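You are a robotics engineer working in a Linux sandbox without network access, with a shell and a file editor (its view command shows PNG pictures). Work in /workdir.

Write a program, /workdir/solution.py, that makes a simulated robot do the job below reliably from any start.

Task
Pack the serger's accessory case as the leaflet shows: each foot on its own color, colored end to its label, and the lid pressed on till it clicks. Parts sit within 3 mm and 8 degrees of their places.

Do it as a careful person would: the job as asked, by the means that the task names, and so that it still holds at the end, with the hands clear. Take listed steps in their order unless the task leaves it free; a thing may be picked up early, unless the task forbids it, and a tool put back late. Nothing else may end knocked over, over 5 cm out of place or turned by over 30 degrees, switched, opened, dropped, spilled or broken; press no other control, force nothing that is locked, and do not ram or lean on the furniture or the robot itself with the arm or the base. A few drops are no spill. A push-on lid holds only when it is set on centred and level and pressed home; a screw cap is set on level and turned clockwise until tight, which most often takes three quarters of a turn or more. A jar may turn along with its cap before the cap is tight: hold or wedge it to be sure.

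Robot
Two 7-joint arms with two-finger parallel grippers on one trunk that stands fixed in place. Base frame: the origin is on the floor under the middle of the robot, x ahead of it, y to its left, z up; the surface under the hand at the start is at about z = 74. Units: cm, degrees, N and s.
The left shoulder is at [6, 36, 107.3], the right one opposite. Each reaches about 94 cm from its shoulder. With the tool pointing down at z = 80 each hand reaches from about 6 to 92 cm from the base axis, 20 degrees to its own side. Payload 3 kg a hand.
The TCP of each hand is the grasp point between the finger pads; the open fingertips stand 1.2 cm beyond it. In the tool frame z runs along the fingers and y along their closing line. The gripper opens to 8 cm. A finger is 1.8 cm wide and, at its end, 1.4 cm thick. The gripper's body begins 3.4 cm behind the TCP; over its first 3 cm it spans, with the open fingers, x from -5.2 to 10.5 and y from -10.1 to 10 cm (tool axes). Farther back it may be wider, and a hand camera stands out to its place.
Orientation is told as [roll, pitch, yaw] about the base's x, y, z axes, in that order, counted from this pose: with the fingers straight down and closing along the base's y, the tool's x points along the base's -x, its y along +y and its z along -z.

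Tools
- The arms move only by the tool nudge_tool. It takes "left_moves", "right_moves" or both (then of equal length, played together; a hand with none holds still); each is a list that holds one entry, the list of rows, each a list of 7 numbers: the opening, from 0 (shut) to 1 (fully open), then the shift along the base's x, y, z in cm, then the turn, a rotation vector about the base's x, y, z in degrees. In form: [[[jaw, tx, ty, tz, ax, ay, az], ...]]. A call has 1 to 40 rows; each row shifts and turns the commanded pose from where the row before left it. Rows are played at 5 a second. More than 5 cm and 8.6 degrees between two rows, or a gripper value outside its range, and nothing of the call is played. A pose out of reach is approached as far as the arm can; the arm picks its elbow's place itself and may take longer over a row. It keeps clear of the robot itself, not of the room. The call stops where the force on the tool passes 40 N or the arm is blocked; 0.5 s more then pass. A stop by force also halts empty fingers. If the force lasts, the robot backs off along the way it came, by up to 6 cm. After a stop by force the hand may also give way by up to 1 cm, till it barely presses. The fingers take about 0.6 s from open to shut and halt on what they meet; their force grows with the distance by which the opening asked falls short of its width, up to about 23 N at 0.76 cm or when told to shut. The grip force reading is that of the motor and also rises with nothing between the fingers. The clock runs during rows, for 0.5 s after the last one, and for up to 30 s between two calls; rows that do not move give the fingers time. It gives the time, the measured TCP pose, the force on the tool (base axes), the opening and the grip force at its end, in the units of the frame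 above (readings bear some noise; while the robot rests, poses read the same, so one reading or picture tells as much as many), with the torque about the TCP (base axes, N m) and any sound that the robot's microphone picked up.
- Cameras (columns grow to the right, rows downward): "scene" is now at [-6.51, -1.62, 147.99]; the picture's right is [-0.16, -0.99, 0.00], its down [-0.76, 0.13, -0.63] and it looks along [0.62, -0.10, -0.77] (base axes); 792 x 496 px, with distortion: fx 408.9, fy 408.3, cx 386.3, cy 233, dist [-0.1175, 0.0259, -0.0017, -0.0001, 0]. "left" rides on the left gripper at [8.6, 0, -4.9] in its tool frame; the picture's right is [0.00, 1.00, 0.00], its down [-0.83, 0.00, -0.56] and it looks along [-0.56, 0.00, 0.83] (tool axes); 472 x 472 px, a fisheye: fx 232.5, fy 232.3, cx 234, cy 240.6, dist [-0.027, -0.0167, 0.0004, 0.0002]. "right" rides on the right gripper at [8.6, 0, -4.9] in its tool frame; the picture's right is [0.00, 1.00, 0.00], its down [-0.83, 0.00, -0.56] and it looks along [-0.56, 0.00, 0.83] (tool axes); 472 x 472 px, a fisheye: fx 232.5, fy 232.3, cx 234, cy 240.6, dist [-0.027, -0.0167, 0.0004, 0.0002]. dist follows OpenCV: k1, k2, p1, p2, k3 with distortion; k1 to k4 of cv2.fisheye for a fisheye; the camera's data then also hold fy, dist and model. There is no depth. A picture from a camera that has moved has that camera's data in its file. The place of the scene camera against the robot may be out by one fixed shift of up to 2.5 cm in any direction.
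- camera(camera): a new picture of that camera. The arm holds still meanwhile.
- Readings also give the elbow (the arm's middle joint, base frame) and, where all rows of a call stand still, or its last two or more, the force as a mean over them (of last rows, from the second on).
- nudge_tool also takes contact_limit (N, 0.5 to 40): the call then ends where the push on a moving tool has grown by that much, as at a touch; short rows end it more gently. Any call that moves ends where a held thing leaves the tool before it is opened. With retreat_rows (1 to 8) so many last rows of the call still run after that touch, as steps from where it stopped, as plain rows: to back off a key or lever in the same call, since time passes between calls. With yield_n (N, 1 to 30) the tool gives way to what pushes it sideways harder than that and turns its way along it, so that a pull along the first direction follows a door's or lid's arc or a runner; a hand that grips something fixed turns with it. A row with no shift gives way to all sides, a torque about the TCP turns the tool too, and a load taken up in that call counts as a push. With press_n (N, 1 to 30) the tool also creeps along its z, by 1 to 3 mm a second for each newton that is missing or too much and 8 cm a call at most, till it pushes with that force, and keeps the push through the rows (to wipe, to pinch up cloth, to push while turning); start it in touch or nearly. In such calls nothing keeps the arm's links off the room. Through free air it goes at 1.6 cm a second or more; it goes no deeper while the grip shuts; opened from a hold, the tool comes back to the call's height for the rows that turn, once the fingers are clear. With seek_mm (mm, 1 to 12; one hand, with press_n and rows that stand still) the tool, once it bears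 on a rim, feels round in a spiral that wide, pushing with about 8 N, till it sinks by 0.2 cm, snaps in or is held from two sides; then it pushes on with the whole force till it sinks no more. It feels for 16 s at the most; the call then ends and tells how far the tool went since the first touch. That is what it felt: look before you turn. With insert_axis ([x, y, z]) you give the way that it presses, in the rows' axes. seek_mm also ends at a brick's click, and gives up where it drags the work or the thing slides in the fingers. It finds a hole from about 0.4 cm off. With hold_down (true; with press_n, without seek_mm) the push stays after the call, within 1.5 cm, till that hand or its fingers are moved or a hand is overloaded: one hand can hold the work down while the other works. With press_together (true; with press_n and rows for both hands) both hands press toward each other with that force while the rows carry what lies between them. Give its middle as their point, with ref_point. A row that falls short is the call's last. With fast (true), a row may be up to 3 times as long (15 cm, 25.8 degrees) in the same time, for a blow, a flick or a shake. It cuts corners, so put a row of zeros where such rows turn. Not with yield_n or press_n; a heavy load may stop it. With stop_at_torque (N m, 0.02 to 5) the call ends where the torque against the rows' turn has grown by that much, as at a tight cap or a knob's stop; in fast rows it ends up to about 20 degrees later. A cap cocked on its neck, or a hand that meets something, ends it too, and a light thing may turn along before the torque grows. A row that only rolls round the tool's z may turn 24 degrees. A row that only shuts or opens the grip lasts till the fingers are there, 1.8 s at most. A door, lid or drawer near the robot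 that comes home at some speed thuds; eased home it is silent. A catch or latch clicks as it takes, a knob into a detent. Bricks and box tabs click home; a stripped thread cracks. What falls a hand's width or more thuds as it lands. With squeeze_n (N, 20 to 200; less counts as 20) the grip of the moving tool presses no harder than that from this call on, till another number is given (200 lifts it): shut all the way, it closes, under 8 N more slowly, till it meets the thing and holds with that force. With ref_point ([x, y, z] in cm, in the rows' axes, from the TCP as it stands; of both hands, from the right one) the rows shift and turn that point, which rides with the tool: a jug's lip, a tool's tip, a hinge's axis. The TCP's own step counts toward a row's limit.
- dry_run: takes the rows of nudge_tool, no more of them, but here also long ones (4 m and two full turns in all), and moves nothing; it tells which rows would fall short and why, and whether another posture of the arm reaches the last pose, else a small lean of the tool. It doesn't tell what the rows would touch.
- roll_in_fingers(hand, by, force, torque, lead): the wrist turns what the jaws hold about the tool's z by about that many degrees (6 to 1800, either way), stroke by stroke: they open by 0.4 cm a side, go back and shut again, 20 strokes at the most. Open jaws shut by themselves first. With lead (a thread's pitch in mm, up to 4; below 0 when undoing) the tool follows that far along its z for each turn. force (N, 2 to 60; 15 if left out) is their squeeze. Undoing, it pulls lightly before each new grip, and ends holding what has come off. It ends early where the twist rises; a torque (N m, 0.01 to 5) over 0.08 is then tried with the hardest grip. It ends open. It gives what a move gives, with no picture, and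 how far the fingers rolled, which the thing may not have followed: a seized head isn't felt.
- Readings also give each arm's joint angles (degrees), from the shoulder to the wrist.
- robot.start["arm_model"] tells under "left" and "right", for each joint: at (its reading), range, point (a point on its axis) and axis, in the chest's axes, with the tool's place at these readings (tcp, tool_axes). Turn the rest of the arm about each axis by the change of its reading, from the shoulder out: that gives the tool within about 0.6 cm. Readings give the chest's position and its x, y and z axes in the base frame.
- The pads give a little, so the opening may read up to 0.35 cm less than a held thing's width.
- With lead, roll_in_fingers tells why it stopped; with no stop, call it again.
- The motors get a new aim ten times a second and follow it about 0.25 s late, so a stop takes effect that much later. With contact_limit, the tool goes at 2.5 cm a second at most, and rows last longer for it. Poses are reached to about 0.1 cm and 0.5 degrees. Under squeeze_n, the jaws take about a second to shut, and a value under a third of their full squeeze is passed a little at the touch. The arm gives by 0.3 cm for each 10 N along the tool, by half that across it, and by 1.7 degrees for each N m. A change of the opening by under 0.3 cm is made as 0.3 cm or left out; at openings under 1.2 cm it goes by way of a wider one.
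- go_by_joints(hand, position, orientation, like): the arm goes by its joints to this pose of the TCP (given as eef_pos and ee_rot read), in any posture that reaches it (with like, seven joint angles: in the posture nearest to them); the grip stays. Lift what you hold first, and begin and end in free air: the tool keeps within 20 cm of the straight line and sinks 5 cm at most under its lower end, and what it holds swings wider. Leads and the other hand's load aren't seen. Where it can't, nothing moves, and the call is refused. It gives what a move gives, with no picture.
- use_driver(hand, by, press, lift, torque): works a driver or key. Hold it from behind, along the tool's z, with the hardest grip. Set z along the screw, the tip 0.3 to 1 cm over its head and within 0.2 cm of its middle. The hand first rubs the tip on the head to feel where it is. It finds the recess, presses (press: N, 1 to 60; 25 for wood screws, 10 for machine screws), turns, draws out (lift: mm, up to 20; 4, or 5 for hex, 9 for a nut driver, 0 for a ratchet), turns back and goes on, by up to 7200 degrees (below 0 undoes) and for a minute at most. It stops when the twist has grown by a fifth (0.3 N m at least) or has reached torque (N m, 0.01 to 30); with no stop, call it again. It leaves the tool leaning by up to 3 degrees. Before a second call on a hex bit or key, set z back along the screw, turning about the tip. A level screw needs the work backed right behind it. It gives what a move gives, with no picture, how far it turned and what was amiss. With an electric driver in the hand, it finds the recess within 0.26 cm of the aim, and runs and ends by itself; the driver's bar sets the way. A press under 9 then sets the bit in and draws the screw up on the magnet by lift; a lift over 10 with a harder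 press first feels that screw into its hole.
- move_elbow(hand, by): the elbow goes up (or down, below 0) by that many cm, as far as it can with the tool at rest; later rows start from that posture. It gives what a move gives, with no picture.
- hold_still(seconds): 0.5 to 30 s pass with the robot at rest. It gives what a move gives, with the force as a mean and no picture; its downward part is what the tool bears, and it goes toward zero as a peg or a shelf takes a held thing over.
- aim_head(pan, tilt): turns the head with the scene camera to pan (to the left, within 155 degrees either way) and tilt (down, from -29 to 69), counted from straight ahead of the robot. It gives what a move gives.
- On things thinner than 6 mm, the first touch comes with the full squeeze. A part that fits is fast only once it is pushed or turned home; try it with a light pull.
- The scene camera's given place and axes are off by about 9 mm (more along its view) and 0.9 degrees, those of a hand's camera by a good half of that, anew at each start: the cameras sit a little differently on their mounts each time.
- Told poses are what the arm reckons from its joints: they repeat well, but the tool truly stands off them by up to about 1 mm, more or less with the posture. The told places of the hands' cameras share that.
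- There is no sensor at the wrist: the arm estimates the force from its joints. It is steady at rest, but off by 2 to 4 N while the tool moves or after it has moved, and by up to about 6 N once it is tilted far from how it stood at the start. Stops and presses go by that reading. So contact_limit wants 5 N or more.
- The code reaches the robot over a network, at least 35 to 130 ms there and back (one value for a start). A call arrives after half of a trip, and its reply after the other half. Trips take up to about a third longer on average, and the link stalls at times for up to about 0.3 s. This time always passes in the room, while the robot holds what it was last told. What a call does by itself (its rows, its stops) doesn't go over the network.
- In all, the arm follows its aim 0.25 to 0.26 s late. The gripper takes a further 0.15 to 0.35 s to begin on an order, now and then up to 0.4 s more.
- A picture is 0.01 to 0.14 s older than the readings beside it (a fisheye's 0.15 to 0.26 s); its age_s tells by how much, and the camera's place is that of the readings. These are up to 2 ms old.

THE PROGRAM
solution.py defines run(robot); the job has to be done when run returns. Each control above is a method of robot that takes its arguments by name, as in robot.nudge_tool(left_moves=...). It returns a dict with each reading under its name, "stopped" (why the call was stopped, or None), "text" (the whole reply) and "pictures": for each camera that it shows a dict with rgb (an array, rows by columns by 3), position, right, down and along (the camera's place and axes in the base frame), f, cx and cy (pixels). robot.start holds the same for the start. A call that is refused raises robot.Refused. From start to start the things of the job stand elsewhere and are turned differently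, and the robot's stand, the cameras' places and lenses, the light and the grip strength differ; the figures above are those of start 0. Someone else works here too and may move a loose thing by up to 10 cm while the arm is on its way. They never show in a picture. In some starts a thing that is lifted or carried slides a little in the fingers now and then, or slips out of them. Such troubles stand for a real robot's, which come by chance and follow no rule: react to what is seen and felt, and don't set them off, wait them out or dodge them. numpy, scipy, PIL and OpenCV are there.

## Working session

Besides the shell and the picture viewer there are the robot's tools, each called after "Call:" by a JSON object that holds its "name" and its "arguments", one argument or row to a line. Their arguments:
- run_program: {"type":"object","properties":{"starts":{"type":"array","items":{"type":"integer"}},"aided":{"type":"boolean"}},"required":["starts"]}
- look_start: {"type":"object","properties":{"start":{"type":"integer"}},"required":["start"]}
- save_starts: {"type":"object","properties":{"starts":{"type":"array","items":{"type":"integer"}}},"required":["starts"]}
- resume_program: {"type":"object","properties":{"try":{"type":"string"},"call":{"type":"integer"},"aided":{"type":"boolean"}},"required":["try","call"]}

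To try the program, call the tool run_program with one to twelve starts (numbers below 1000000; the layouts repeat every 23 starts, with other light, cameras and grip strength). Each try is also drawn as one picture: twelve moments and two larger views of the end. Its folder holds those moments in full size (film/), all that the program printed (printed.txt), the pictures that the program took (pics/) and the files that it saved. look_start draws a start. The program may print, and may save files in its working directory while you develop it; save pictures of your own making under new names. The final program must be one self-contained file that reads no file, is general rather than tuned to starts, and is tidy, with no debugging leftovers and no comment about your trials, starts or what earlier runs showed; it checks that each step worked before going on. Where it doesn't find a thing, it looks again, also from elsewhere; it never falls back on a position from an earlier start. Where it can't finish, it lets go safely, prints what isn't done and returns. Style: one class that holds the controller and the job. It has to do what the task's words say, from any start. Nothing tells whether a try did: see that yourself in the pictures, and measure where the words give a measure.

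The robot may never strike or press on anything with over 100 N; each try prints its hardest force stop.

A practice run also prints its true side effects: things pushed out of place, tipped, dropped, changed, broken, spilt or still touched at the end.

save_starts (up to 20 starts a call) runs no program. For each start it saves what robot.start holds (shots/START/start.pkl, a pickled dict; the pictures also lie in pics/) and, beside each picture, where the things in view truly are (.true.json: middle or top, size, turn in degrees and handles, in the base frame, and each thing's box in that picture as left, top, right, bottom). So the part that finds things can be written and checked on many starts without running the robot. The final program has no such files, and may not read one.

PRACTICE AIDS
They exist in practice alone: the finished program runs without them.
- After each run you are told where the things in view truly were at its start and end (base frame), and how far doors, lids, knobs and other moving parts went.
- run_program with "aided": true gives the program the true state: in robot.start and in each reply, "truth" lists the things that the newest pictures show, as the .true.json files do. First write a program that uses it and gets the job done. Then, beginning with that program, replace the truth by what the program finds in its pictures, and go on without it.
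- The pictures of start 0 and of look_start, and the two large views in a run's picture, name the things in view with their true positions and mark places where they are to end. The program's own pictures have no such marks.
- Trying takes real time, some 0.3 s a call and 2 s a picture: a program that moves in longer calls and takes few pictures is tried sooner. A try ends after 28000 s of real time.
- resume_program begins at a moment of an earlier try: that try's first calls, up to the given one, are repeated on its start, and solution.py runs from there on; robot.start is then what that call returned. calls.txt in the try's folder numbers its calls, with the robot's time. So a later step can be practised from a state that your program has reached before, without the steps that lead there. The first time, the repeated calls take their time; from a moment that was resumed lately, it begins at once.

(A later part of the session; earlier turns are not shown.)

```bash
cd /workdir && cat src/a_geometry.py src/b_models.py
```

```text
"""Packs the serger's accessory case and presses its lid on.

Everything is found in the hand cameras' pictures. Lengths are in cm, angles in degrees, and a pose is a
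4 x 4 matrix in the base frame.
"""
from contextlib import suppress
from functools import lru_cache
from itertools import islice, product
from types import SimpleNamespace as Record

import cv2
import numpy as np
from numpy.linalg import inv, norm
from scipy.spatial import ConvexHull
from scipy.spatial.transform import Rotation

# ---------------------------------------------------------------------------------------------- geometry

X, Y, Z = np.eye(3)


def unit(vector):
    return vector / (norm(vector, axis=-1, keepdims=True) + 1e-12)


def altered(record, **changes):
    return Record(**{**vars(record), **changes})


def pose_of(place=(0, 0, 0), turn=(0, 0, 0)):
    """Poses from places and rotation vectors; either may be a stack."""
    place, turn = np.broadcast_arrays(np.asarray(place, float), np.asarray(turn, float))
    pose = np.zeros(place.shape[:-1] + (4, 4))
    pose[..., :3, :3] = Rotation.from_rotvec(turn.copy(), degrees=True).as_matrix()
    pose[..., :3, 3], pose[..., 3, 3] = place, 1
    return pose


def pose_from_axes(x, y, z, place):
    return np.vstack([np.column_stack([x, y, z, place]), [0, 0, 0, 1]])


def moved(pose, shift=(0, 0, 0), turn=(0, 0, 0)):
    """The pose, shifted and turned about its own origin, both in base axes."""
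    return pose_of(pose[..., :3, 3] + shift, turn) @ pose_of(-pose[..., :3, 3]) @ pose


def change(old, new):
    """The shift and the turn that take one pose to another."""
    turn = Rotation.from_matrix(new[..., :3, :3] @ np.swapaxes(old[..., :3, :3], -1, -2))
    return new[..., :3, 3] - old[..., :3, 3], turn.as_rotvec(degrees=True)


def carry(pose, points):
    return np.asarray(points) @ np.swapaxes(pose[..., :3, :3], -1, -2) + (
        pose[:3, 3] if pose.ndim == 2 else pose[:, None, :3, 3])


def heading(vector):
    return np.degrees(np.arctan2(vector[..., 1], vector[..., 0]))


def angle(a, b):
    return np.degrees(np.arccos(np.clip((unit(a) * unit(b)).sum(-1), -1, 1)))


def turn_between(a, b):
    """The shortest turn that takes one direction to another."""
    return unit(np.cross(a, b)) * angle(a, b)[..., None]


def combinations(*choices):
    return np.array(list(product(*choices)), float).T


def box(material, xs, ys, zs):
    """A solid: its material and two rings of corners. A single number is a half width."""
    xs, ys, zs = [(-span, span) if np.isscalar(span) else span for span in (xs, ys, zs)]
    ring = [(xs[0], ys[0]), (xs[1], ys[0]), (xs[1], ys[1]), (xs[0], ys[1])]
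    return material, np.array([[(x, y, z) for x, y in ring] for z in zs], float)


def slab(material, *ends):
    """A solid between two level rectangles, each given as (xs, ys, z)."""
    return material, np.array([box(material, xs, ys, (z, z))[1][0] for xs, ys, z in ends])


def cone(material, axis, centre, span, radii, sides=12):
    turns = np.arange(sides) * 2 * np.pi / sides
    ring = np.outer(np.cos(turns), np.roll(axis, 1)) + np.outer(np.sin(turns), np.roll(axis, 2))
    return material, np.array([centre + axis * end + ring * radius for end, radius in zip(span, radii)])


def shape(*solids, spacing=0.2):
    """A model made of convex solids, with points spread along their edges and over their faces."""
    planes, edges, tangents, skin = [], [], [], []
    for index, (_, rings) in enumerate(solids):
        hull = ConvexHull(rings.reshape(-1, 3))
        planes.append(np.unique(hull.equations.round(5) + 0.0, axis=0))
        for a, b in zip(np.vstack([*rings, rings[0]]), np.vstack([*np.roll(rings, 1, axis=1), rings[1]])):
            count = int(norm(b - a) / spacing + 0.7)
            edges += [a + (b - a) * (i + 0.5) / count for i in range(count)]
            tangents += [unit(b - a)] * count
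        for (a, b, c), plane in zip(hull.points[hull.simplices], hull.equations):
            area = norm(np.cross(b - a, c - a)) / 2
            count = int(area / (1.6 * spacing) ** 2) + 1
            shares = (np.outer(np.arange(count), (0.7549, 0.5698)) + 1 / 3) % 1
            shares = np.where(shares.sum(1, keepdims=True) > 1, 1 - shares, shares)
            skin += [(*point, *plane[:3] * area / count, index) for point in a + shares @ [b - a, c - a]]
    single = np.unique(np.round(np.array(edges) / 0.05 + 0.013), axis=0, return_index=True)[1]
    counts = [len(faces) for faces in planes]
    corners, skin = np.vstack([rings.reshape(-1, 3) for _, rings in solids]), np.array(skin)
    model = Record(solids=solids, planes=np.vstack(planes), first=np.cumsum([0] + counts[:-1]),
                   owner=np.repeat(range(len(solids)), counts), materials=np.array([m for m, _ in solids]),
                   edges=np.array(edges)[single], tangents=np.array(tangents)[single], corners=corners,
                   low=corners.min(0), high=corners.max(0), exposure={})
    outside = clearance(model, np.eye(4), skin[:, :3] + 0.005 * unit(skin[:, 3:6])) > 0
    skin = skin[outside]
    model.skin, model.facets, model.paint = skin[:, :3], skin[:, 3:6], model.materials[skin[:, 6].astype(int)]
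    return model


def middle_of(model, pose):
    return carry(pose, (model.low + model.high) / 2)


def cast(model, pose, eyes, rays):
    """For each ray from its eye: how far it goes to the model (inf if it misses), and the face it meets."""
    normals = model.planes[:, :3] @ pose[:3, :3].T
    slope = normals @ rays.T + 1e-12
    reach = -(normals @ np.atleast_2d(eyes - pose[:3, 3]).T + model.planes[:, 3:]) / slope
    entering = np.where(slope < 0, reach, -np.inf)
    enter = np.maximum.reduceat(entering, model.first)
    leave = np.minimum.reduceat(np.where(slope > 0, reach, np.inf), model.first)
    enter[(enter > leave) | (enter < 0)] = np.inf
    return enter.min(0), np.where(model.owner[:, None] == enter.argmin(0), entering, -np.inf).argmax(0)


def clearance(model, pose, points):
    """How far points lie outside the model, face by face (below 0 inside it)."""
    heights = carry(inv(pose), points) @ model.planes[:, :3].T + model.planes[:, 3]
    return np.maximum.reduceat(heights, model.first, axis=-1).min(-1)


def exposed(model, direction):
    """Which of the model's face points can be seen from a direction in its own axes."""
    if direction not in model.exposure:
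        way = unit(np.array(direction, float))
        model.exposure[direction] = cast(model, np.eye(4), model.skin + 200 * way, -way[None])[0] > 199.8
    return model.exposure[direction]


def ground_under(supports, points):
    """The height of the table, or of the highest support, under each point."""
    heights = np.full(points.shape[:-1], TABLE_TOP)
    for model, pose in supports:
        over = (abs(carry(inv(pose), points)[..., :2]) < model.high[:2]).all(-1)
        heights[over] = np.maximum(heights[over], pose[2, 3] + model.high[2])
    return heights


def is_low(pose):
    """Whether a thing lies on the table or the mat, rather than on the case or in the air."""
    return pose[2, 3] < TABLE_TOP + 1.5


def settled(model, poses, supports):
    """The poses, raised or lowered till the model touches what is under it."""
    points = carry(poses, model.edges[::3])
    gaps = (points[..., 2] - ground_under(supports, points)).min(-1)
    return moved(poses, np.multiply.outer(max(model.low[2], 0) - gaps, Z))

# ------------------------------------------------------------------------------------------------ models

TABLE_TOP = 74.0
MAT = shape(box('mat', 15, 38, (0, 0.9)), spacing=1.0)
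FOOT_COLOURS = ['red', 'blue', 'yellow', 'green', 'purple', 'orange']
FOOT_PLACES = dict(zip(FOOT_COLOURS, np.linspace(-9.5, 9.5, 6)))
RECESSES = [((-10.6, -5.9), (0.55, 3.15)), ((-5.9, -3.7), (1.16, 2.54)), ((-1.19, 4.81), (0.95, 2.75)),
            ((7.48, 9.58), (0.8, 2.9)), ((-10.6, -3.6), (4.65, 6.05)), ((-3.6, -0.8), (4.35, 6.35)),
            ((2.53, 8.13), (4.65, 6.05)), ((8.13, 9.53), (4.05, 6.65))]
CASE = shape(box('wood', 12.35, 7.77, (0, 1.2)), box('wood', 11.8, 7.2, (1.2, 1.99)),
             *[box('felt', xs, ys, (1.99, 2)) for xs, ys in RECESSES],
             *[box(colour, (x - 1, x + 1), (-5.27, -0.67), (1.99, 2)) for colour, x in FOOT_PLACES.items()],
             *[box('white', (x - 1.71, x + 1.71), (-6.78, -5.56), (1.99, 2)) for x in FOOT_PLACES.values()],
             spacing=0.4)


def foot(colour, top, trim):
    """A presser foot along x: a steel sole, the coloured block at -x and two walls that end in steel."""
    solids = [box('steel', 2.18, 0.87, (0.05, 0.22)), box(colour, (-2.09, -0.35), 0.87, (0.22, top))]
    for side in (-1, 1):
        solids += [box(colour, (-0.35, 0.85), (0.61 * side, 0.89 * side), (0.22, 1.04)),
                   box('steel', (0.85, 2.07), (0.57 * side, 0.83 * side), (0.22, 1.19))]
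    trims = {'wheel': [cone('steel', Z, X * -1.27, (top, top + 0.32), (0.48, 0.48))],
             'roller': [box('steel', (-1.45, -1.0), 0.65, (top, top + 0.16))],
             'wires': [box('steel', (-1.87, -0.47), ys, (top, top + 0.07)) for ys in ((-0.33, -0.23), (0.23, 0.33))]}
    model = shape(*solids, *trims[trim])
    model.paint = np.where(model.skin[:, 2] < 0.06, 'sole', model.paint)
    return model


def part(name, model, mark, seat, turn=0, **special):
    """A part with the material that marks it and its pose in the case. Its grips are places along it, best first; its
    rests are the rolls at which it can lie, each with the doubt about it; its spins are turns that leave it alike.
    Where a part on its side looks much the same, the jaws' reading tells the two apart. Pressed into its seat, it may
    stand proud by a little."""
    usual = Record(name=name, model=model, outline=model, mark=mark, seat=pose_of(seat, Z * turn), depth=0.5, proud=0.2,
                   hover=3.2, grips=(0, 0.3, -0.3), grip_height=0.75, tilt=12, spins=(0,), least_worth=1.2,
                   rests=[(0, 0), (90, 0.3), (-90, 0.3), (180, 1)], upright_widths=(0, 8))
    return altered(usual, **special)


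THIMBLE = shape(*[cone('brass', Z, 0, span, radii) for span, radii in [
    ((0, 0.3), (0.98, 0.86)), ((0.3, 1.77), (0.86, 0.75)), ((1.77, 2.08), (0.75, 0.53)), ((2.08, 2.2), (0.53, 0.15))]])
NEEDLE_CASE = shape(box('pink', 2.85, 0.76, (0.08, 1.45)))
OIL = shape(box('cream', (-3.28, 1.08), 1.15, (0.08, 1.65)), box('print', (-2.57, 0.44), 0.8, (1.65, 1.7)),
            cone('red', X, Z * 0.85, (1.08, 1.98), (0.56, 0.56)), cone('red', X, Z * 0.85, (1.98, 3.35), (0.33, 0.17)))
INSERTER = shape(box('gloss', (-3.4, 2.22), 0.6, (0, 1.22)), box('gloss', (2.22, 3.38), 1.17, (0, 1.38)),
                 *[box('dot', (2.66, 2.94), ys, (1.38, 1.4)) for ys in ((-0.54, -0.26), (0.26, 0.54))])
BRUSH = shape(box('white', (-4.8, 2.25), 0.59, (0, 1.21)), box('steel', (2.25, 3.14), 0.72, (0, 1.25)),
              box('black', (3.14, 4.76), 0.84, (0.03, 1.16)))

# In the leaflet's order.
PARTS = [part(name + ' foot', foot(colour, top, trim), colour, (FOOT_PLACES[colour], -2.97, 1.5), 90)
         for name, colour, top, trim in [('piping', 'yellow', 1.34, 'wires'), ('elastic', 'blue', 1.22, 'roller'),
                                         ('blind hem', 'red', 1.18, 'wheel'), ('cording', 'orange', 1.47, 'wires'),
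                                         ('ruffle', 'purple', 1.38, 'roller'), ('beading', 'green', 1.3, 'wheel')]] + [
    part('thimble', THIMBLE, 'brass', (8.53, 1.85, 1.5), 90, grips=(0,), spins=range(0, 360, 30),
         rests=[(0, 0), (96, -0.25)], upright_widths=(0, 1.71)),
    part('needle case', NEEDLE_CASE, 'pink', (1.81, 1.85, 1.5), grips=(0, 0.4, -0.4, 1.7, -1.7), spins=(0, 180),
         rests=[(0, 0), (90, 9)], upright_widths=(1.47, 8)),
    part('oil bottle', OIL, 'cream', (-7.15, 1.85, 1.5), grips=(-0.45, -1.2, -2.2)),
    part('needle inserter', INSERTER, 'gloss', (6.03, 5.35, 1.5), grips=(0.3, -0.3, 0.8, -1.2, -2.3), least_worth=2.5,
         rests=[(0, 0), (90, 0.3), (-90, 0.3), (180, 0.3)]),
    part('looper brush', BRUSH, 'white', (-5.7, 5.35, 1.5), grips=(0.9, 0.3, -1, -2.4, -3.5, 3.6), proud=0.12,
         least_worth=2.5, rests=[(0, 0), (90, 0.3)])]
KNOB = box('knob', 2.72, 0.75, (3.6, 5.57))
LID = part('lid', shape(box('clear', 12.15, 7.55, (0, 3.6)), KNOB, spacing=0.5), 'knob', (0, 0, 1.2),
           outline=shape(KNOB), depth=0.8, proud=0.32, hover=4.2, grips=(0,), grip_height=4.3, tilt=2, spins=(0, 180),
           least_worth=18, rests=[(0, 0)])
THINGS = {thing.name: thing for thing in [*PARTS, LID]}

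# The gripper in the tool frame.
FINGERTIP = 1.22
FINGER = shape(box('black', 0.9, (0, 1.4), (-0.5, FINGERTIP)),
               slab('steel', (1.1, (2.0, 3.3), -2.2), (0.9, (0.3, 1.4), -0.5)),
               box('steel', 1.1, (1.6, 3.3), (-3.4, -2.2)), spacing=0.4)
HAND = shape(box('hand', 2.4, 10.1, (-10.5, -3.4)), box('hand', (-5.2, -2.4), 2, (-7.8, -3.8)),
             box('hand', (7.5, 11), 1.5, (-7.8, -4.3)), box('hand', (2.4, 7.5), 1.5, (-9, -7)),
             cone('hand', Z, 0, (-26, -10.5), (4.5, 4.5)), cone('hand', Z, 0, (-16, -12), (10, 10)), spacing=1.3)

CASE_BLOCK = shape(box('wood', 12.35, 7.77, (0, 2)), spacing=1.0)
LEAFLET = shape(slab('white', ((0, 19.3), 21, 0), ((9.5, 9.8), 21, 26.5)), spacing=1.0)
LEAFLET_FOOT = shape(slab('white', ((0, 0.1), 21, 0), ((1.1, 1.2), 21, 3)), box('bare', (-2.5, 0), 24, (-0.01, 0)),
                     box('bare', (0, 5), (-25, -22), (-0.01, 0)), box('bare', (0, 5), (22, 25), (-0.01, 0)),
                     spacing=0.6)
# Round the mat: the corners of the work area, which begins at the table's edge, what lies beyond it on either side,
# and every place where the leaflet might stand.
WORK_AREA = np.array([(-41.5, -46), (30, 60)])
SURROUNDS = shape(box('bare', 60, (62, 70), (0, 80)), box('bare', 60, (-70, -44), (0, 8)), spacing=10)
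LEAFLET_ROW = shape(slab('white', ((17, 37), 45, 0), ((26.5, 27.5), 45, 26.5)), spacing=10)


@lru_cache(maxsize=2)
def case_with(names):
    """The case with these parts in their seats."""
    parts = [(material, carry(THINGS[name].seat, rings))
             for name in names for material, rings in THINGS[name].model.solids]
    return shape(*CASE.solids, *parts, spacing=0.4)


def fingers(tool, opening):
    return [(FINGER, tool @ pose_of(turn=Z * turn) @ pose_of(Y * opening / 2)) for turn in (0, 180)]
```

```bash
cd /workdir && cat src/d_planning.py
```

```text
# ---------------------------------------------------------------------------------------------- planning

SIDES = {'left': 1, 'right': -1}
PARKING = {'left': (42, 40, 102), 'right': (40, -52, 102)}
PITCH_RANGE = (-27, 45)
APPROACH = 5.0
# From the wrist's centre to the TCP, and from that centre to the forearm's end.
TOOL_LENGTH, WRIST_OFFSET = 20.7, 8.8
# The least height of the tool on long ways: it clears loose things wherever they may have been moved.
CRUISE = 83.0


def shoulder(hand):
    return np.array([6, 36 * SIDES[hand], 107.3])


def upright(yaw, pitch=0.0, roll=0.0, place=(0, 0, 0)):
    """Tool poses with the fingers down: rolled, then pitched about their closing line. Pitch lifts the camera."""
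    turns = [pose_of(turn=np.multiply.outer(amount, axis)) for amount, axis in ((yaw, Z), (roll, X), (pitch + 180, Y))]
    return pose_of(place) @ turns[0] @ turns[1] @ turns[2]


def posture(hand, tools):
    """The arm's stretch from shoulder to wrist and its bearing, the tool's swing from upright and the sideways part of
    that, the wrist's bend, its twist from the middle of its range, and the distance from the other, parked hand."""
    axis = tools[..., :3, 2]
    arm = tools[..., :3, 3] - TOOL_LENGTH * axis - shoulder(hand)
    wrist = arm - WRIST_OFFSET * unit(arm - (arm * axis).sum(-1, keepdims=True) * axis)
    stretch, outward, swing = norm(wrist, axis=-1), unit(arm * (1, 1, 0)), turn_between(-Z, axis)
    fold = np.arccos(np.minimum(stretch / 78.6 + 6.07 / stretch, 1)) + 0.21
    slope = np.arcsin(unit(wrist)[..., 2:]) - fold[..., None]
    yaw = heading(-(pose_of(turn=-swing) @ tools)[..., :3, 0])
    gap = tools[..., :2, 3] - next(place[:2] for other, place in PARKING.items() if other != hand)
    return Record(stretch=stretch, bearing=heading(arm), swing=swing, lean=abs((swing * outward).sum(-1)),
                  apart=np.minimum(norm(gap, axis=-1), norm(gap - 26 * axis[..., :2], axis=-1)),
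                  bend=angle(outward * np.cos(slope) + Z * np.sin(slope), axis),
                  twist=((yaw - heading(arm)) * SIDES[hand] + 225) % 360 - 180)


def strain(hand, tools, longest=71.0):
    """A cost for coming near the arm's limits; infinite beyond them."""
    arm = posture(hand, tools)
    spare = 164 - abs(arm.twist)
    cost = (0.3 * np.maximum(arm.stretch - 68, 0) + 0.15 * np.maximum(31 - arm.stretch, 0)
            + 0.025 * np.maximum(45 - spare + arm.lean * 30 / np.maximum(arm.bend, 20), 0)
            + 0.04 * np.maximum(25 - arm.bend, 0))
    within = (arm.stretch > 24) & (arm.stretch < longest) & (spare > 8) & (arm.apart > 26)
    return np.where(within & (tools[..., 1, 3] * SIDES[hand] > -26), cost, np.inf)


def between(hand, start, goal):
    """Tool poses, a row apart, on the straight way to the goal. The wrist turns the way that it can."""
    first, last = posture(hand, start), posture(hand, goal)

    def poses(count):
        shares = np.linspace(0, 1, count + 1)
        swung = pose_of(start[:3, 3] + np.outer(shares, goal[:3, 3] - start[:3, 3]),
                        first.swing + np.outer(shares, last.swing - first.swing))
        twists = first.twist + shares * (last.twist - first.twist)
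        return swung @ upright(posture(hand, swung @ upright(0.0)).bearing + (twists - 45) * SIDES[hand])

    trial = poses(20)
    shifts, turns = change(trial[:-1], trial[1:])
    return poses(int(20 * max(norm(shifts, axis=1).max() / 4.4, norm(turns, axis=1).max() / 8)) + 1)[1:]


def room(points, obstacles):
    """For each set of points: how far it stays from the table and the obstacles, up to 2 cm."""
    gaps = np.minimum(points[..., 2] - TABLE_TOP, 2)
    low, high = points.min((0, 1)) - 2, points.max((0, 1)) + 2
    for model, pose in obstacles:
        corners = carry(pose, model.corners)
        if (corners.max(0) > low).all() and (corners.min(0) < high).all():
            near = ((points > corners.min(0) - 2) & (points < corners.max(0) + 2)).all(-1)
            gaps[near] = np.minimum(gaps[near], clearance(model, pose, points[near]))
    return gaps.min(-1)


def finger_points(tools, openings):
    side = FINGER.edges + np.multiply.outer(np.broadcast_to(openings, len(tools)) / 2, Y)[:, None]
    return carry(tools, np.concatenate([side, side * (1, -1, 1)], 1))


def hand_room(tools, openings, obstacles):
    """The room round the hand; its body needs more of it than the fingers do."""
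    return np.minimum(room(finger_points(tools, openings), obstacles), room(carry(tools, HAND.edges), obstacles) - 0.4)


def tightness(gaps, least, ample):
    return np.where(gaps < least, np.inf, np.maximum(ample - gaps, 0) / ample)


def best_first(costs, *penalties):
    """Indices from the lowest cost up. The penalties take long to reckon, so they are added a batch at a time."""
    order = np.argsort(costs)[:np.isfinite(costs).sum()]
    for start in range(0, len(order), 150):
        chosen = order[start:start + 150]
        totals = costs[chosen]
        for penalty in penalties:
            if len(chosen):
                totals = totals + penalty(chosen)
                chosen, totals = chosen[np.isfinite(totals)], totals[np.isfinite(totals)]
        yield from chosen[np.argsort(totals)]


def route(hand, start, goal, opening, load, obstacles):
    """A path with room all along it: straight if it can be, else over the top. If it can, it gains room quickly as it
    leaves a tight end; at least it loses none. None if there is no such path."""
    def gaps(tools):
        spare = hand_room(tools, opening, obstacles)
        if load:
            spare = np.minimum(spare, room(carry(tools @ load.held, load.thing.model.edges[::3]), obstacles))
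        return spare

    ends, tight = np.array([start, goal]), None
    low, high = sorted(ends[:, 2, 3])
    detours = [[moved(end, (-back, 0, max(high, CRUISE) + rise - end[2, 3])) for end in ends]
               for back, rise in sorted(product((0, 6, 14), (0, 2, 5, 9, 15)), key=sum)]
    for detour in [[]] * int(low > CRUISE - 0.1 or norm((goal - start)[:2, 3]) < 12) + detours:
        corners = [start, *detour, goal]
        legs = [between(hand, a, b) for a, b in zip(corners, corners[1:])]
        path = np.concatenate([poses for leg in legs for poses in (leg, leg[-1:])])
        checked = np.concatenate([path, moved(path[:-1], *[part / 2 for part in change(path[:-1], path[1:])])])
        arm, distances = posture(hand, checked), norm(checked[:, None, :3, 3] - ends[:, :3, 3], axis=-1)
        if arm.stretch.max() < 71.8 and arm.apart.min() > 23:
            spare, least = gaps(checked), gaps(ends) - 0.1
            if (spare > np.minimum((least + distances / 5).min(1), 1.2)).all():
                return path
            if tight is None and (spare > np.minimum((least + distances / 40).min(1), 0.6)).all():
                tight = path
    return tight


def outlook(hand, tool, likeness, point, distance, obstacles):
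    """A tool pose, turned much like the given one, from which the camera looks down on a point, or None."""
    twist, pitch, bend, extra = combinations(range(-135, 136, 15), (0, -20, 15, 30), (-24, -12, 0, 10), (0, 3, 7))
    tools = upright(heading(point - shoulder(hand)) + (twist - 45) * SIDES[hand], pitch)
    sights = (tools @ MOUNT @ pose_of(turn=np.outer(-bend, X)))[:, :3, 2]
    tools = moved(tools, point - sights * (distance + extra)[:, None] - (tools @ MOUNT)[:, :3, 3])
    costs = (strain(hand, tools) + likeness * abs(twist - posture(hand, tool).twist) / 200 + abs(twist - 45) / 400
             + abs(pitch) / 60 + np.maximum(angle(sights, -Z) - 22, 0) / 15 + abs(bend + 12) / 80 + extra / 6)
    return next((tools[i] for i in best_first(costs, lambda chosen: tightness(
        hand_room(tools[chosen], 8, obstacles), 1.2, 1.2))), None)


def side_view(hand, tool, obstacles):
    """The tool's pose turned by about a quarter round the vertical, or None if there is no room for that."""
    turn, back = combinations((90, -90, 65, -65), (0, 3))
    tools = moved(tool, np.outer(back, unit(shoulder(hand) - tool[:3, 3])), np.outer(turn, Z))
    costs = (strain(hand, tools) + abs(abs(turn) - 90) / 25 + back / 3
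             + tightness(hand_room(tools, 8, obstacles), 1.2, 1.2))
    return tools[costs.argmin()] if np.isfinite(costs.min()) else None


def backed_off(tools, distance):
    """The tool poses, drawn up as steeply as the pads' plane allows."""
    closing = tools[..., :3, 1]
    return moved(tools, distance * unit(Z - closing * closing[..., 2:]))


def square_grips(thing):
    """Grips across a flat-lying thing that leave the fingertips room to put it into its pocket."""
    side, play, spin, pitch, along = combinations((1, -1), (2.4, 1.2, 0.6), thing.spins, (-20, -10, 0, 10, 20),
                                                  thing.grips[:3])
    none = 0 * side
    return Record(side=side, play=play, spin=spin, pitch=pitch, along=along, axis=np.ones(len(side), int), skew=none,
                  roll=none, shift=none, reach=0.15,
                  costs=abs(pitch) / 25 + 0.8 * abs(along - thing.grips[0]) + 0.5 / play)


def free_grips(thing, pose, random, count=40000):
    """Grips drawn at random: also by the ends, askew, tilted or off centre."""
    axis = random.choice(np.flatnonzero(abs(pose[2, :3]) < 0.7), count)
    skew, roll, shift = random.uniform(-1, 1, (3, count)) ** 3 * [np.where(axis, 75, 18), [16] * count, [3] * count]
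    pitch, play = random.uniform(*PITCH_RANGE, count), random.choice((2.4, 1.2, 0.6), count)
    along = np.where(axis, random.choice(thing.grips, count), 0)
    return Record(side=random.choice((1, -1), count), play=play, spin=0 * play, pitch=pitch, along=along, axis=axis,
                  skew=skew, roll=roll, shift=shift, reach=0.5,
                  costs=(abs(pitch) / 60 + abs(along - thing.grips[0]) / 4 + 0.5 / play + abs(skew) / 25
                         + abs(roll) / 30 + abs(shift) / 3 + 0.6 * (axis == 0)))


def grasps(thing, pose, supports, grips):
    """For each grip: the tool's pose, its opening, and the thing's pose in the fingers once they have squared it."""
    poses = pose @ pose_of(turn=np.outer(grips.spin, Z))
    across = grips.side[:, None] * poses[np.arange(len(poses)), :3, grips.axis]
    middle = carry(poses, (np.outer(grips.along, X) + thing.grip_height * Z)[:, None])[:, 0]
    tools = upright(heading(across) - 90 + grips.skew, grips.pitch, grips.roll)
    tools = moved(tools, middle - 0.85 * tools[:, :3, 2] + 0.75 * tools[:, 2, :1] * tools[:, :3, 0])
    lowest = carry(tools, [(-0.9, 0, FINGERTIP), (0.9, 0, FINGERTIP)])[..., 2].min(1)
    tools = moved(tools, np.outer(middle[:, 2] - grips.reach - lowest, Z))

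    def span(places, half=1.3):
        points = carry((inv(tools) @ places).astype(np.float32), outline)
        inside = np.where(abs(points[..., 0]) < half, points[..., 1], 0)
        return inside.min(1), inside.max(1)

    outline = np.vstack([thing.model.corners, thing.model.edges]).astype(np.float32)
    outline = outline[outline[:, 2] > thing.grip_height - 0.65]
    outline = outline[np.unique(np.round(outline / (0.4, 0.2, 0.7)), axis=0, return_index=True)[1]]
    squared = pose_of(middle, turn_between(across, tools[:, :3, 1])) @ pose_of(-middle) @ poses
    (low, high), (first, last) = span(poses), span(squared)
    sound = last - first < np.minimum(np.ptp(span(squared, 0.7), axis=0) + 0.4, 7.4)
    openings = np.minimum(high - low + grips.play + 2 * abs(grips.shift), 8)
    held = pose_of(np.outer(-(first + last) / 2, Y)) @ inv(tools) @ squared
    tools = tools @ pose_of(np.outer((low + high) / 2 + grips.shift, Y))

    tips = carry(tools, np.stack([np.c_[x + 0 * openings, sign * (openings / 2 + y), FINGERTIP + 0 * openings]
                                  for x, y, sign in product((-1.1, 1.1), (-0.2, 1.6), (-1, 1))], 1))
    raised = np.maximum(0.2 - (tips[..., 2] - ground_under(supports, tips)).min(1), 0)
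    lifts = pose_of(np.outer(raised, Z))
    costs = grips.costs + 4 * abs(across[:, 2] - tools[:, 2, 1]) + np.where(sound & (raised < 0.55), 3 * raised, np.inf)
    return Record(tools=lifts @ tools, openings=openings, widths=last - first, held=inv(lifts @ tools) @ tools @ held,
                  sweeping=abs(grips.skew) / 10 + abs(grips.shift) > 0.5, costs=costs)


def levelling(held):
    """The tool's pitch and roll that bring a held thing nearest to upright with its length level, and how far off that
    leaves it. A rolled hand cannot get down to the ground, so roll is only used where it gains much."""
    length, up = held[..., :3, 0], held[..., :3, 2]
    by_ends, across = np.arctan2(up[..., 0], -up[..., 2]), np.arctan(length[..., 2] / (length[..., 0] + 1e-9))
    pitch = np.clip(np.degrees(np.where(abs(length[..., 1]) > 0.7, by_ends, across)), *PITCH_RANGE)
    pitched = (upright(0.0, pitch) @ held)[..., :3, 2]
    roll = np.where((abs(pitched[..., 1]) > 0.8), np.sign(pitched[..., 1]) * 42, 0)
    return Record(pitch=pitch, roll=roll, tilt=angle((upright(0.0, pitch, roll) @ held)[..., :3, 2], Z))


def pick_penalties(thing, pose, options, obstacles):
    """Costs for a lack of room on the way down to a grasp, and for what fingers and thing sweep as the jaws close."""
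    def descent(distance):
        return lambda chosen: tightness(hand_room(backed_off(options.tools[chosen], distance), options.openings[chosen],
                                                  [*obstacles, (thing.model, pose)]), 0.08, 0.4) / 2

    def sweep(chosen):
        points = thing.model.edges[::3]
        before = room(carry(pose[None], points) + 0.4 * Z, obstacles)
        after = room(carry(options.tools[chosen] @ options.held[chosen], points) + 0.4 * Z, obstacles)
        return np.where(options.sweeping[chosen] & (after < np.minimum(before, 0.1) - 0.1), np.inf, 0)

    def closing(chosen):
        openings = np.linspace(options.widths[chosen], options.openings[chosen], 3, endpoint=False)
        gaps = [room(finger_points(options.tools[chosen], each), obstacles) for each in openings]
        return np.where(np.min(gaps, 0) < 0, np.inf, 0)

    return [descent(0), sweep, closing, descent(1), descent(2.5), descent(APPROACH)]


def resting_place(hand, thing, held, opening, origin, seat, supports, obstacles):
    """A tool pose that sets a held thing down as upright as it can, on a free level place whence it can be seated."""
    x, y, yaw = combinations(range(37, 80, 3), range(-28, 37, 4), range(0, 360, 18))
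    level = levelling(held)
    mat, tools = supports[0][1], upright(yaw, level.pitch, level.roll)
    tools = moved(tools, np.c_[x, y, TABLE_TOP + 0 * x] - (tools @ held)[:, :3, 3])
    rests = pose_of((tools @ held)[:, :3, 3], np.outer(heading((tools @ held)[:, :3, 0]), Z))
    grips = upright(np.array([0.0, 180.0]), place=Z * (thing.grip_height + 1))
    onward = np.min([strain(other, rests @ grip, 69) + np.minimum(strain(other, seat @ grip), 4)
                     for other in SIDES for grip in grips], 0)
    costs = (strain(hand, tools) + 2 * np.minimum(onward, 5) + np.maximum(abs(x - 54) - 10, 0) / 20
             + np.hypot(x - origin[0], y - origin[1]) / 60 + angle(rests[:, :3, 0], seat[:3, 0]) / 200)
    margin = thing.model.high[:2] + np.clip(13 - thing.model.high[:2].max(), 0, 3)
    plot = np.array([(*(margin * shares), 0) for shares in product(np.linspace(-1, 1, 7), repeat=2)])

    def free_and_level(chosen):
        points = carry(rests[chosen], plot)
        ground = ground_under(supports, points)
        lowest = np.min([carry(tools[chosen] @ held, thing.model.corners)[..., 2].min(1) - 0.1,
                         finger_points(tools[chosen], opening)[..., 2].min(1) - 0.25,
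                         carry(tools[chosen], HAND.corners)[..., 2].min(1) - 0.8], 0)
        tools[chosen, 2, 3] += ground.max(1) - lowest
        points[..., 2] = ground + 1
        usable = (np.ptp(ground, axis=1) == 0) & (ground.max(1) < TABLE_TOP + 1) & in_work_area(points, mat, 3).all(1)
        return np.where(usable, tightness(room(points, obstacles), 0.8, 0.8), np.inf)

    def roomy(chosen):
        later = np.min([room(carry(rests[chosen] @ grip, HAND.edges), obstacles) for grip in grips], 0)
        return tightness(hand_room(tools[chosen], opening, obstacles), 0.1, 0.2) + tightness(later, 1, 2)

    return next((tools[i] for i in best_first(costs, free_and_level, roomy)), None)


def grip_plans(thing, pose, seat, supports, obstacles, active, tool, failures):
    """Plans to take a thing to its seat, best first; then plans to put it where that will be possible.
    Earlier failures shuffle the order, so that the same grip is not tried over and over."""
    random = np.random.default_rng(failures)
    ready = (thing is LID or pose[2, 2] > 0.9995) and is_low(pose) and failures % 5 < 4
    for direct in [True] * int(ready) + [False] * 8:
        options = grasps(thing, pose, supports, square_grips(thing) if direct else free_grips(thing, pose, random))
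        count, goals = len(options.costs), seat @ inv(options.held)
        costs = np.concatenate([options.costs + strain(hand, options.tools, 71.0 if direct else 71.6)
                                + (strain(hand, goals, 70.3) if direct else levelling(options.held).tilt / 8)
                                + (angle(options.tools[:, :3, 0], tool[:3, 0]) / 400 if hand == active else 0.8)
                                + random.uniform(0, 0.4 * min(failures, 3), count) for hand in SIDES])
        penalties = pick_penalties(thing, pose, options, obstacles)
        if direct:
            penalties.append(lambda chosen: tightness(
                hand_room(moved(goals[chosen], 0.3 * Z), options.widths[chosen] + 0.3, obstacles), -0.1, 0.3))
        ranked = best_first(costs, *[lambda chosen, penalty=penalty: penalty(chosen % count) for penalty in penalties])
        for i in islice(ranked, 10):
            hand, i = list(SIDES)[i // count], i % count
            goal = goals[i] if direct else resting_place(hand, thing, options.held[i], min(options.widths[i] + 1.5, 8),
                                                         pose[:3, 3], seat, supports, obstacles)
            if goal is not None:
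                yield Record(thing=thing, hand=hand, direct=direct, grasp=options.tools[i], opening=options.openings[i],
                             width=options.widths[i], held=options.held[i], goal=goal)


def slide_plans(thing, pose, obstacles, can_be_gripped):
    """Plans to slide a thing over free ground, under the shut fingertips, to where it can be gripped."""
    hand = min(SIDES, key=lambda hand: norm(pose[:3, 3] - shoulder(hand)))
    points, spots = carry(pose, thing.model.skin), carry(pose, np.outer(thing.grips, X) + thing.grip_height * Z)
    spots[:, 2] = [points[norm((points - spot)[:, :2], axis=1) < 1, 2].max() for spot in spots]
    which, yaw, pitch = combinations(range(len(spots)), range(0, 360, 10), range(0, 46, 9))
    tools = upright(yaw, pitch) @ pose_of((0.9, 0, -FINGERTIP))
    tools = moved(tools, spots[which.astype(int)])
    length, way = combinations((5, 10, 16), range(0, 360, 10))
    shifts = length[:, None] * pose_of(turn=np.outer(way + heading(pose[:3, 0]), Z))[:, :3, 0]
    costs = (norm(pose[:3, 3] + shifts - shoulder(hand), axis=1) + abs(length - 10) / 5
             + 2 * abs(np.sin(np.radians(way))))
    tried = 0
    for shift in shifts[np.argsort(costs)]:
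        steps = np.outer(np.linspace(0, 1, 12), shift)
        gaps = room(points + 0.4 * Z + steps[:, None], obstacles)
        if gaps.min() < min(gaps[0], 0.3) - 0.02:
            continue
        ranked = best_first(strain(hand, tools, 71.5) + strain(hand, moved(tools, shift), 71.5) + which / 10, *[
            lambda chosen, step=step: tightness(hand_room(moved(tools[chosen], step), 0, obstacles), 0.4, 0.6)
            for step in steps[1::2]])
        for i in islice(ranked, 1):
            tried += 1
            if can_be_gripped(moved(pose, shift)):
                yield Record(thing=thing, hand=hand, held=None, grasp=tools[i], opening=0, goal=moved(tools[i], shift))
        if tried > 12:
            return


def plans(thing, pose, seat, supports, obstacles, *situation):
    """Plans to grip a thing and, after these, plans to slide it."""
    def gripping(place):
        return grip_plans(thing, place, seat, supports, obstacles, *situation)

    yield from gripping(pose)
    yield from slide_plans(thing, pose, obstacles, lambda place: any(gripping(place)))
```

```bash
cd /workdir && cat dev/tail.py && cat dev/vis1.py && grep -n -i "oil" runs/036_start1005/trace.txt | head -80
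```

```text
# ---- development tracing
import pickle as _pickle, time as _time, sys as _sys, traceback as _tb
np.set_printoptions(precision=2, suppress=True, linewidth=200)
_LOG, _TRUTH, _TROUBLES = [], {}, []
EMPTY_CASE = Record(name='case', model=CASE)
_NAMES = {'lid': 'accessory case lid', 'case': 'accessory case'}
_OUT, _PKL = open('trace.txt', 'w'), open('log.pkl', 'wb')
import resource as _res


def _say(*a): print(*a, file=_OUT, flush=True)


def _true(name):
    return _TRUTH.get(_NAMES.get(name, name))


def _err(thing, pose):
    t = _true(thing.name)
    if not t: return ''
    e = (carry(pose, (thing.model.low * (1, 1, 0) + thing.model.high) / 2) - t['centre']) @ pose_of(turn=Z * heading(pose[:3, 0]))[:3, :3]
    dy = (heading(pose[:3, 0]) - t['yaw'] - (90 if 'foot' in thing.name else 0) + 180) % 360 - 180
    if len(getattr(thing, 'spins', ())) > 1: dy = (dy + 90) % 180 - 90
    return 'err %s dyaw %.1f tilt %.1f/%d' % (e, 0 if thing.name == 'thimble' else dy, angle(pose[:3, 2], Z), t['tilt'])


class _Robot:
    def __init__(s, r): s.r, s.start, s.Refused, s.n, s.t, s.elbow, s.thing = r, r.start, r.Refused, 0, 0, 0, None
    def __getattr__(s, name):
        def call(**kw):
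            reply = getattr(s.r, name)(**kw); s.n += 1; s.t = reply.get('time', s.t)
            if name == 'camera':
                s.picture = reply['pictures']; s.truth = reply.get('truth', [])
                for t in s.truth:
                    o = _TRUTH.get(t['name'])
                    if o and norm(np.subtract(o['centre'], t['centre'])) > 0.25 and t['name'] != _NAMES.get(getattr(s, 'thing', 0), getattr(s, 'thing', 0)):
                        _say('      MOVED', t['name'], o['centre'], '->', t['centre'], o['yaw'], t['yaw'], t['tilt'])
                    _TRUTH[t['name']] = t
            if name == 'nudge_tool':
                s.elbow = max(s.elbow, reply['left_elbow'][1])
                if reply['stopped'] and 'as much as was asked' not in reply['stopped'] or reply.get('heard') or 'short' in reply['text']:
                    _say('      !', s.n, (reply['stopped'] or '')[:85], reply.get('heard'), [l[:160] for l in reply['text'].split('\n') if 'short' in l])
            if name == 'go_by_joints': _say('      joints', kw['hand'], np.round(s.last[kw['hand'] + '_joint angles']), '->', np.round(reply[kw['hand'] + '_joint angles']), np.round(np.subtract(reply[kw['hand'] + '_eef_pos'], kw['position']), 2), reply[kw['hand'] + '_ee_rot'], reply['stopped'])
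            if name == 'nudge_tool': s.last = reply
            if name == 'dry_run' and 'fall short' in reply['text']: _say('      dry:', reply['text'][:170].replace('\n', ' '))
            return reply
        return call


def _trace(name, after=None):
    inner = getattr(Packer, name)
    def outer(s, *a, **kw):
        t0 = _time.process_time()
        try: result = inner(s, *a, **kw)
        except Exception as e:
            if not hasattr(e, 'told'):
                e.told = 1; _say('%4d %5.0fs %s TROUBLE in %s: %s' % (s.robot.n, s.robot.t, s.hand[0], name, e)); _TROUBLES.append('%s: %s' % (getattr(s.robot, 'thing', ''), e))
            raise
        text = after(s, result, *a, **kw) if after else ''
        if text is not None: _say('%4d %5.0fs %s %s %s (%.1fs)' % (s.robot.n, s.robot.t, s.hand[0], name, text, _time.process_time() - t0))
        return result
    setattr(Packer, name, outer)


def _looked(s, view):
    f, names = _sys._getframe(2), []
    while f and len(names) < 3:
        if f.f_code.co_name not in ('outer', '<listcomp>', '<lambda>', 'look_at', 'look', 'look_two_ways', 'look_into_case', '_named'): names.append(f.f_code.co_name)
        f = f.f_back
    _LOG.append(dict(call=s.robot.n, where=names, hand=s.hand, picture=s.robot.picture[s.hand], truth=s.robot.truth, mount=s.arm.mount, tint=s.arm.tint,
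                     width=s.width(), case=s.case, mat=s.mat, leaflet=s.leaflet, poses=dict(s.poses), packed=list(s.packed), thing=getattr(s.robot, 'thing', None),
                     held=s.load and s.load.held, joints=s.reading[s.hand + '_joint angles']))
    _pickle.dump(_LOG[-1], _PKL); _PKL.flush(); _LOG[-1]['picture'] = None


def _planned(s, p, thing):
    if p is None: return 'NO PLAN'
    pose = s.poses[thing.name]
    if p.held is None: return 'SLIDE at %s by %s pitch %.0f str %.1f' % (carry(inv(pose), p.grasp[:3, 3]), (p.goal - p.grasp)[:2, 3], np.degrees(np.arcsin(p.grasp[2, 0])), posture(p.hand, p.grasp).stretch)
    a, b = posture(p.hand, p.grasp), posture(p.hand, p.goal); ax = abs(p.held[1, :3]).argmax()
    return '%s ax%d skew %.0f pitch %.0f roll %.0f open %.1f/%.1f str %.1f tw %.0f -> %s pitch %.0f tw %.0f' % (
        'direct' if p.direct else 'RELOC', ax, min(angle(pose[:3, ax], p.grasp[:3, 1]), angle(-pose[:3, ax], p.grasp[:3, 1])) * (thing.name != 'thimble'),
        np.degrees(np.arcsin(p.grasp[2, 0])), np.degrees(np.arcsin(p.grasp[2, 1])), p.opening, p.width, a.stretch, a.twist, (p.goal @ p.held)[:2, 3].round(), np.degrees(np.arcsin(p.goal[2, 0])), b.twist)


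def _measured(s, goal):
    if goal is None: return 'CASE LOST'
    d = np.r_[change(np.eye(4), inv(_LOG[-1]['held']) @ s.load.held)]
    return 'held change %s %s; goal %s; case %s' % (d, _err(s.load.thing, s.tool() @ s.load.held), np.r_[change(moved(s.tool(), -s.load.thing.hover * Z), goal)][[0, 1, 2, 5]], _err(EMPTY_CASE, s.case))


_trace('picture', _looked)
_trace('get_bearings', lambda s, r: 'case %s mat %s' % (_err(EMPTY_CASE, s.case) or s.case[:3, 3], s.mat[:3, 3]))
_trace('calibrate_camera', lambda s, r: '%s tint %s %s' % (np.r_[change(MOUNT, s.arm.mount)], s.arm.tint, _err(EMPTY_CASE, s.case)))
_trace('survey', lambda s, r: 'mat %s leaflet %s true %s' % (s.mat[:3, 3], None if s.leaflet is None else carry(s.leaflet, X * 9.65), (_true('accessory case leaflet') or {}).get('centre')))
_trace('note', lambda s, r, thing, g: '%s %s' % (thing.name, g and 'w %.1f at %s %s' % (g.worth, g.pose[:3, 3].round(1), _err(thing, g.pose))))
_trace('sight', lambda s, r, thing, views: '%s at %s %s' % (thing.name, s.poses[thing.name][:3, 3].round(1), _err(thing, s.poses[thing.name])) if r else thing.name + ' NOT THERE')
_trace('choose_plan', _planned)
_set_jaws = Packer.set_jaws
def _jaws(s, opening):
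    _set_jaws(s, opening)
    if not opening: _say('      shut', s.width())
Packer.set_jaws = _jaws
_trace('pick', lambda s, r, p: 'width %.2f/%.2f' % (s.width(), p.width))
_trace('measure_load', _measured)
_trace('press', lambda s, r, goal, h: 'to %.2f: z %.2f F %.1f' % (h, r, s.push()))
_trace('check_seat', lambda s, r, thing, views: '%s %s %s distinct %s off %s' % (thing.name, bool(r.seated), _err(thing, s.seat(thing)), r.distinct, np.r_[change(np.eye(4), inv(s.seat(thing)) @ r.pose)].round(1) if not r.seated else ''))
for _n in ('hunt', 'find_case_again'): _trace(_n)
_trace('let_go', lambda s, r, play: None)
_trace('glide', lambda s, r, goal, *a, **k: None if r else 'stopped %s from goal F %.1f' % ((s.tool() - goal)[:3, 3], s.push()))
for _n in ('set_down', 'travel', 'approach', 'lower_into_seat', 'bring_over_seat', 'look_into_case', 'take_stock', 'attempt', 'set_up', 'inspect', 'get_clear', 'withdraw'): _trace(_n, lambda *a, **k: None)
_attempt = Packer.attempt
def _named(s, thing):
    s.robot.thing = thing.name; _say('--', thing.name, 'failures', s.failures)
    return _attempt(s, thing)
Packer.attempt = _named


def run(robot):
    r = _Robot(robot)
    try:
        Packer(r).do_job()
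    except Exception:
        _tb.print_exc(file=_sys.stdout)
    print('END time %.0f calls %d pictures %d cpu %.0f mem %d troubles %d %s' % (r.t, r.n, len(_LOG), _time.process_time(), _res.getrusage(0).ru_maxrss // 1024, len(_TROUBLES), '; '.join(dict.fromkeys(_TROUBLES))[:300]))
exec(open('/workdir/dev/vis0.py').read())
def newview(e):
    v=view_of(e['picture'],e['mount'],e['tint']); rgb=e['picture']['rgb']
    v=screened(v,fingers(v.tool,e['width'])); v.rgb=rgb; return v
NAMES={'lid':'accessory case lid','case':'accessory case'}
def tr(e,name):
    return next((t for t in e['truth'] if t['name']==NAMES.get(name,name)),None)
def others(e,name=None):
    poses={**e['poses'],**{n:e['case']@THINGS[n].seat for n in e['packed']}}
    return [(THINGS[n].outline,p) for n,p in poses.items() if n!=name]
def draw(im,A,view,model,pose,colour=(0,255,255),found=True,reach=2):
    e=find_edges(model,pose,view,reach)
    for p,f in zip(project(view,carry(pose,e.points)),e.found):
        cv2.circle(im,tuple(np.round((A@[*p,1])*8).astype(int)),9,colour,-1,cv2.LINE_AA,3)
        if found: cv2.circle(im,tuple(np.round((A@[*f,1])*8).astype(int)),7,(255,0,255),-1,cv2.LINE_AA,3)
def zoom(view,c,half,size,gain=1.3):
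    k=size/(2*half); A=np.array([[k,0,size/2-k*c[0]],[0,k,size/2-k*c[1]]])
    return np.clip(cv2.warpAffine(view.rgb,A,(size,size),flags=cv2.INTER_CUBIC)*float(gain),0,255).astype(np.uint8),A
import json
def picview(run,name,mount,tint):
    p=json.load(open(f'/workdir/runs/{run}/pics/{name}.json')); p['rgb']=cv2.imread(f'/workdir/runs/{run}/pics/{name}.png')[:,:,::-1].copy()
    m=moved(MOUNT,mount[:3],mount[3:]); v=view_of(p,m,np.array(tint)); v=screened(v,fingers(v.tool,8)); v.rgb=p['rgb']; return v
def packer(e):
    p=Packer.__new__(Packer); p.case,p.mat,p.leaflet,p.poses,p.packed=e['case'],e['mat'],e['leaflet'],{k:v for k,v in e['poses'].items() if k not in e['packed']},set(e["packed"]); p.on_side=set(); return p
def fullview(e):
    v=view_of(e['picture'],e['mount'],e['tint']); v.rgb=e['picture']['rgb']
    return screened(v if e['mat'] is None else without_floor(v,e['mat']),fingers(v.tool,e['width']))
def grey(ev): return np.dstack([np.clip(ev*127+128,0,255)]*3).astype(np.uint8)
def label(im,t): cv2.putText(im,t,(3,14),0,.45,(255,255,0),1,cv2.LINE_AA); return im
def surveys(L):
    out=[];cur=[]
    for i,e in enumerate(L):
        if 'survey' in e['where'][:1]: cur.append(i)
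        if len(cur)==len(SURVEY) or (cur and 'survey' not in e['where'][:1]): out.append(cur); cur=[]
    return out
def agreement(model, pose, views):
    total, area = np.sum([support(model, pose[None], view, evidence_maps(model, view)) for view in views], (0, 2))
    return total / (area + 1)
10:  60   103s r note oil bottle w 9.9 at [71.7 29.2 74.7] err [-0.06 -0.06  0.18] dyaw -0.8 tilt 34.1/30 (0.0s)
155:-- oil bottle failures 0
157: 339   593s l sight oil bottle at [71.7 29.6 74. ] err [-0.04  0.01 -0.35] dyaw 1.7 tilt 0.0/30 (1.8s)
159: 342   601s l sight oil bottle at [71.7 29.6 74. ] err [-0.04  0.01 -0.35] dyaw 1.7 tilt 0.0/30 (2.4s)
167: 359   631s l check_seat oil bottle True err [ 0.15 -0.28 -0.25] dyaw 0.5 tilt 0.0/17 distinct True off  (0.2s)
206: 433   759s r check_seat oil bottle False err [ 0.15 -0.36 -0.25] dyaw 0.2 tilt 0.0/17 distinct True off [-0.   0.2  0.4  6.9  0.9 -0.2] (0.2s)
207: 437   766s r check_seat oil bottle False err [ 0.19 -0.38 -0.25] dyaw 0.4 tilt 0.0/17 distinct True off [-0.1  0.4  0.4 11.3  0.  -0.6] (0.2s)
216:-- oil bottle failures 0
217: 449   788s r check_seat oil bottle False err [ 0.15 -0.36 -0.25] dyaw 0.3 tilt 0.0/17 distinct True off [-0.1  0.1  0.4  4.   2.  -0.6] (0.2s)
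222:-- oil bottle failures 0
224: 464   814s r sight oil bottle at [61.3 12.2 74.9] err [ 0.02 -0.16  0.04] dyaw 0.1 tilt 0.0/0 (1.9s)
226: 467   820s r sight oil bottle at [61.3 12.2 74.9] err [ 0.02 -0.16  0.04] dyaw 0.1 tilt 0.0/0 (2.5s)
234: 484   849s r check_seat oil bottle True err [ 0.01 -0.06  0.05] dyaw 0.3 tilt 0.0/0 distinct True off  (0.2s)
238: 488   856s r check_seat oil bottle True err [-0.02 -0.11  0.05] dyaw 0.2 tilt 0.0/0 distinct True off  (0.2s)
```

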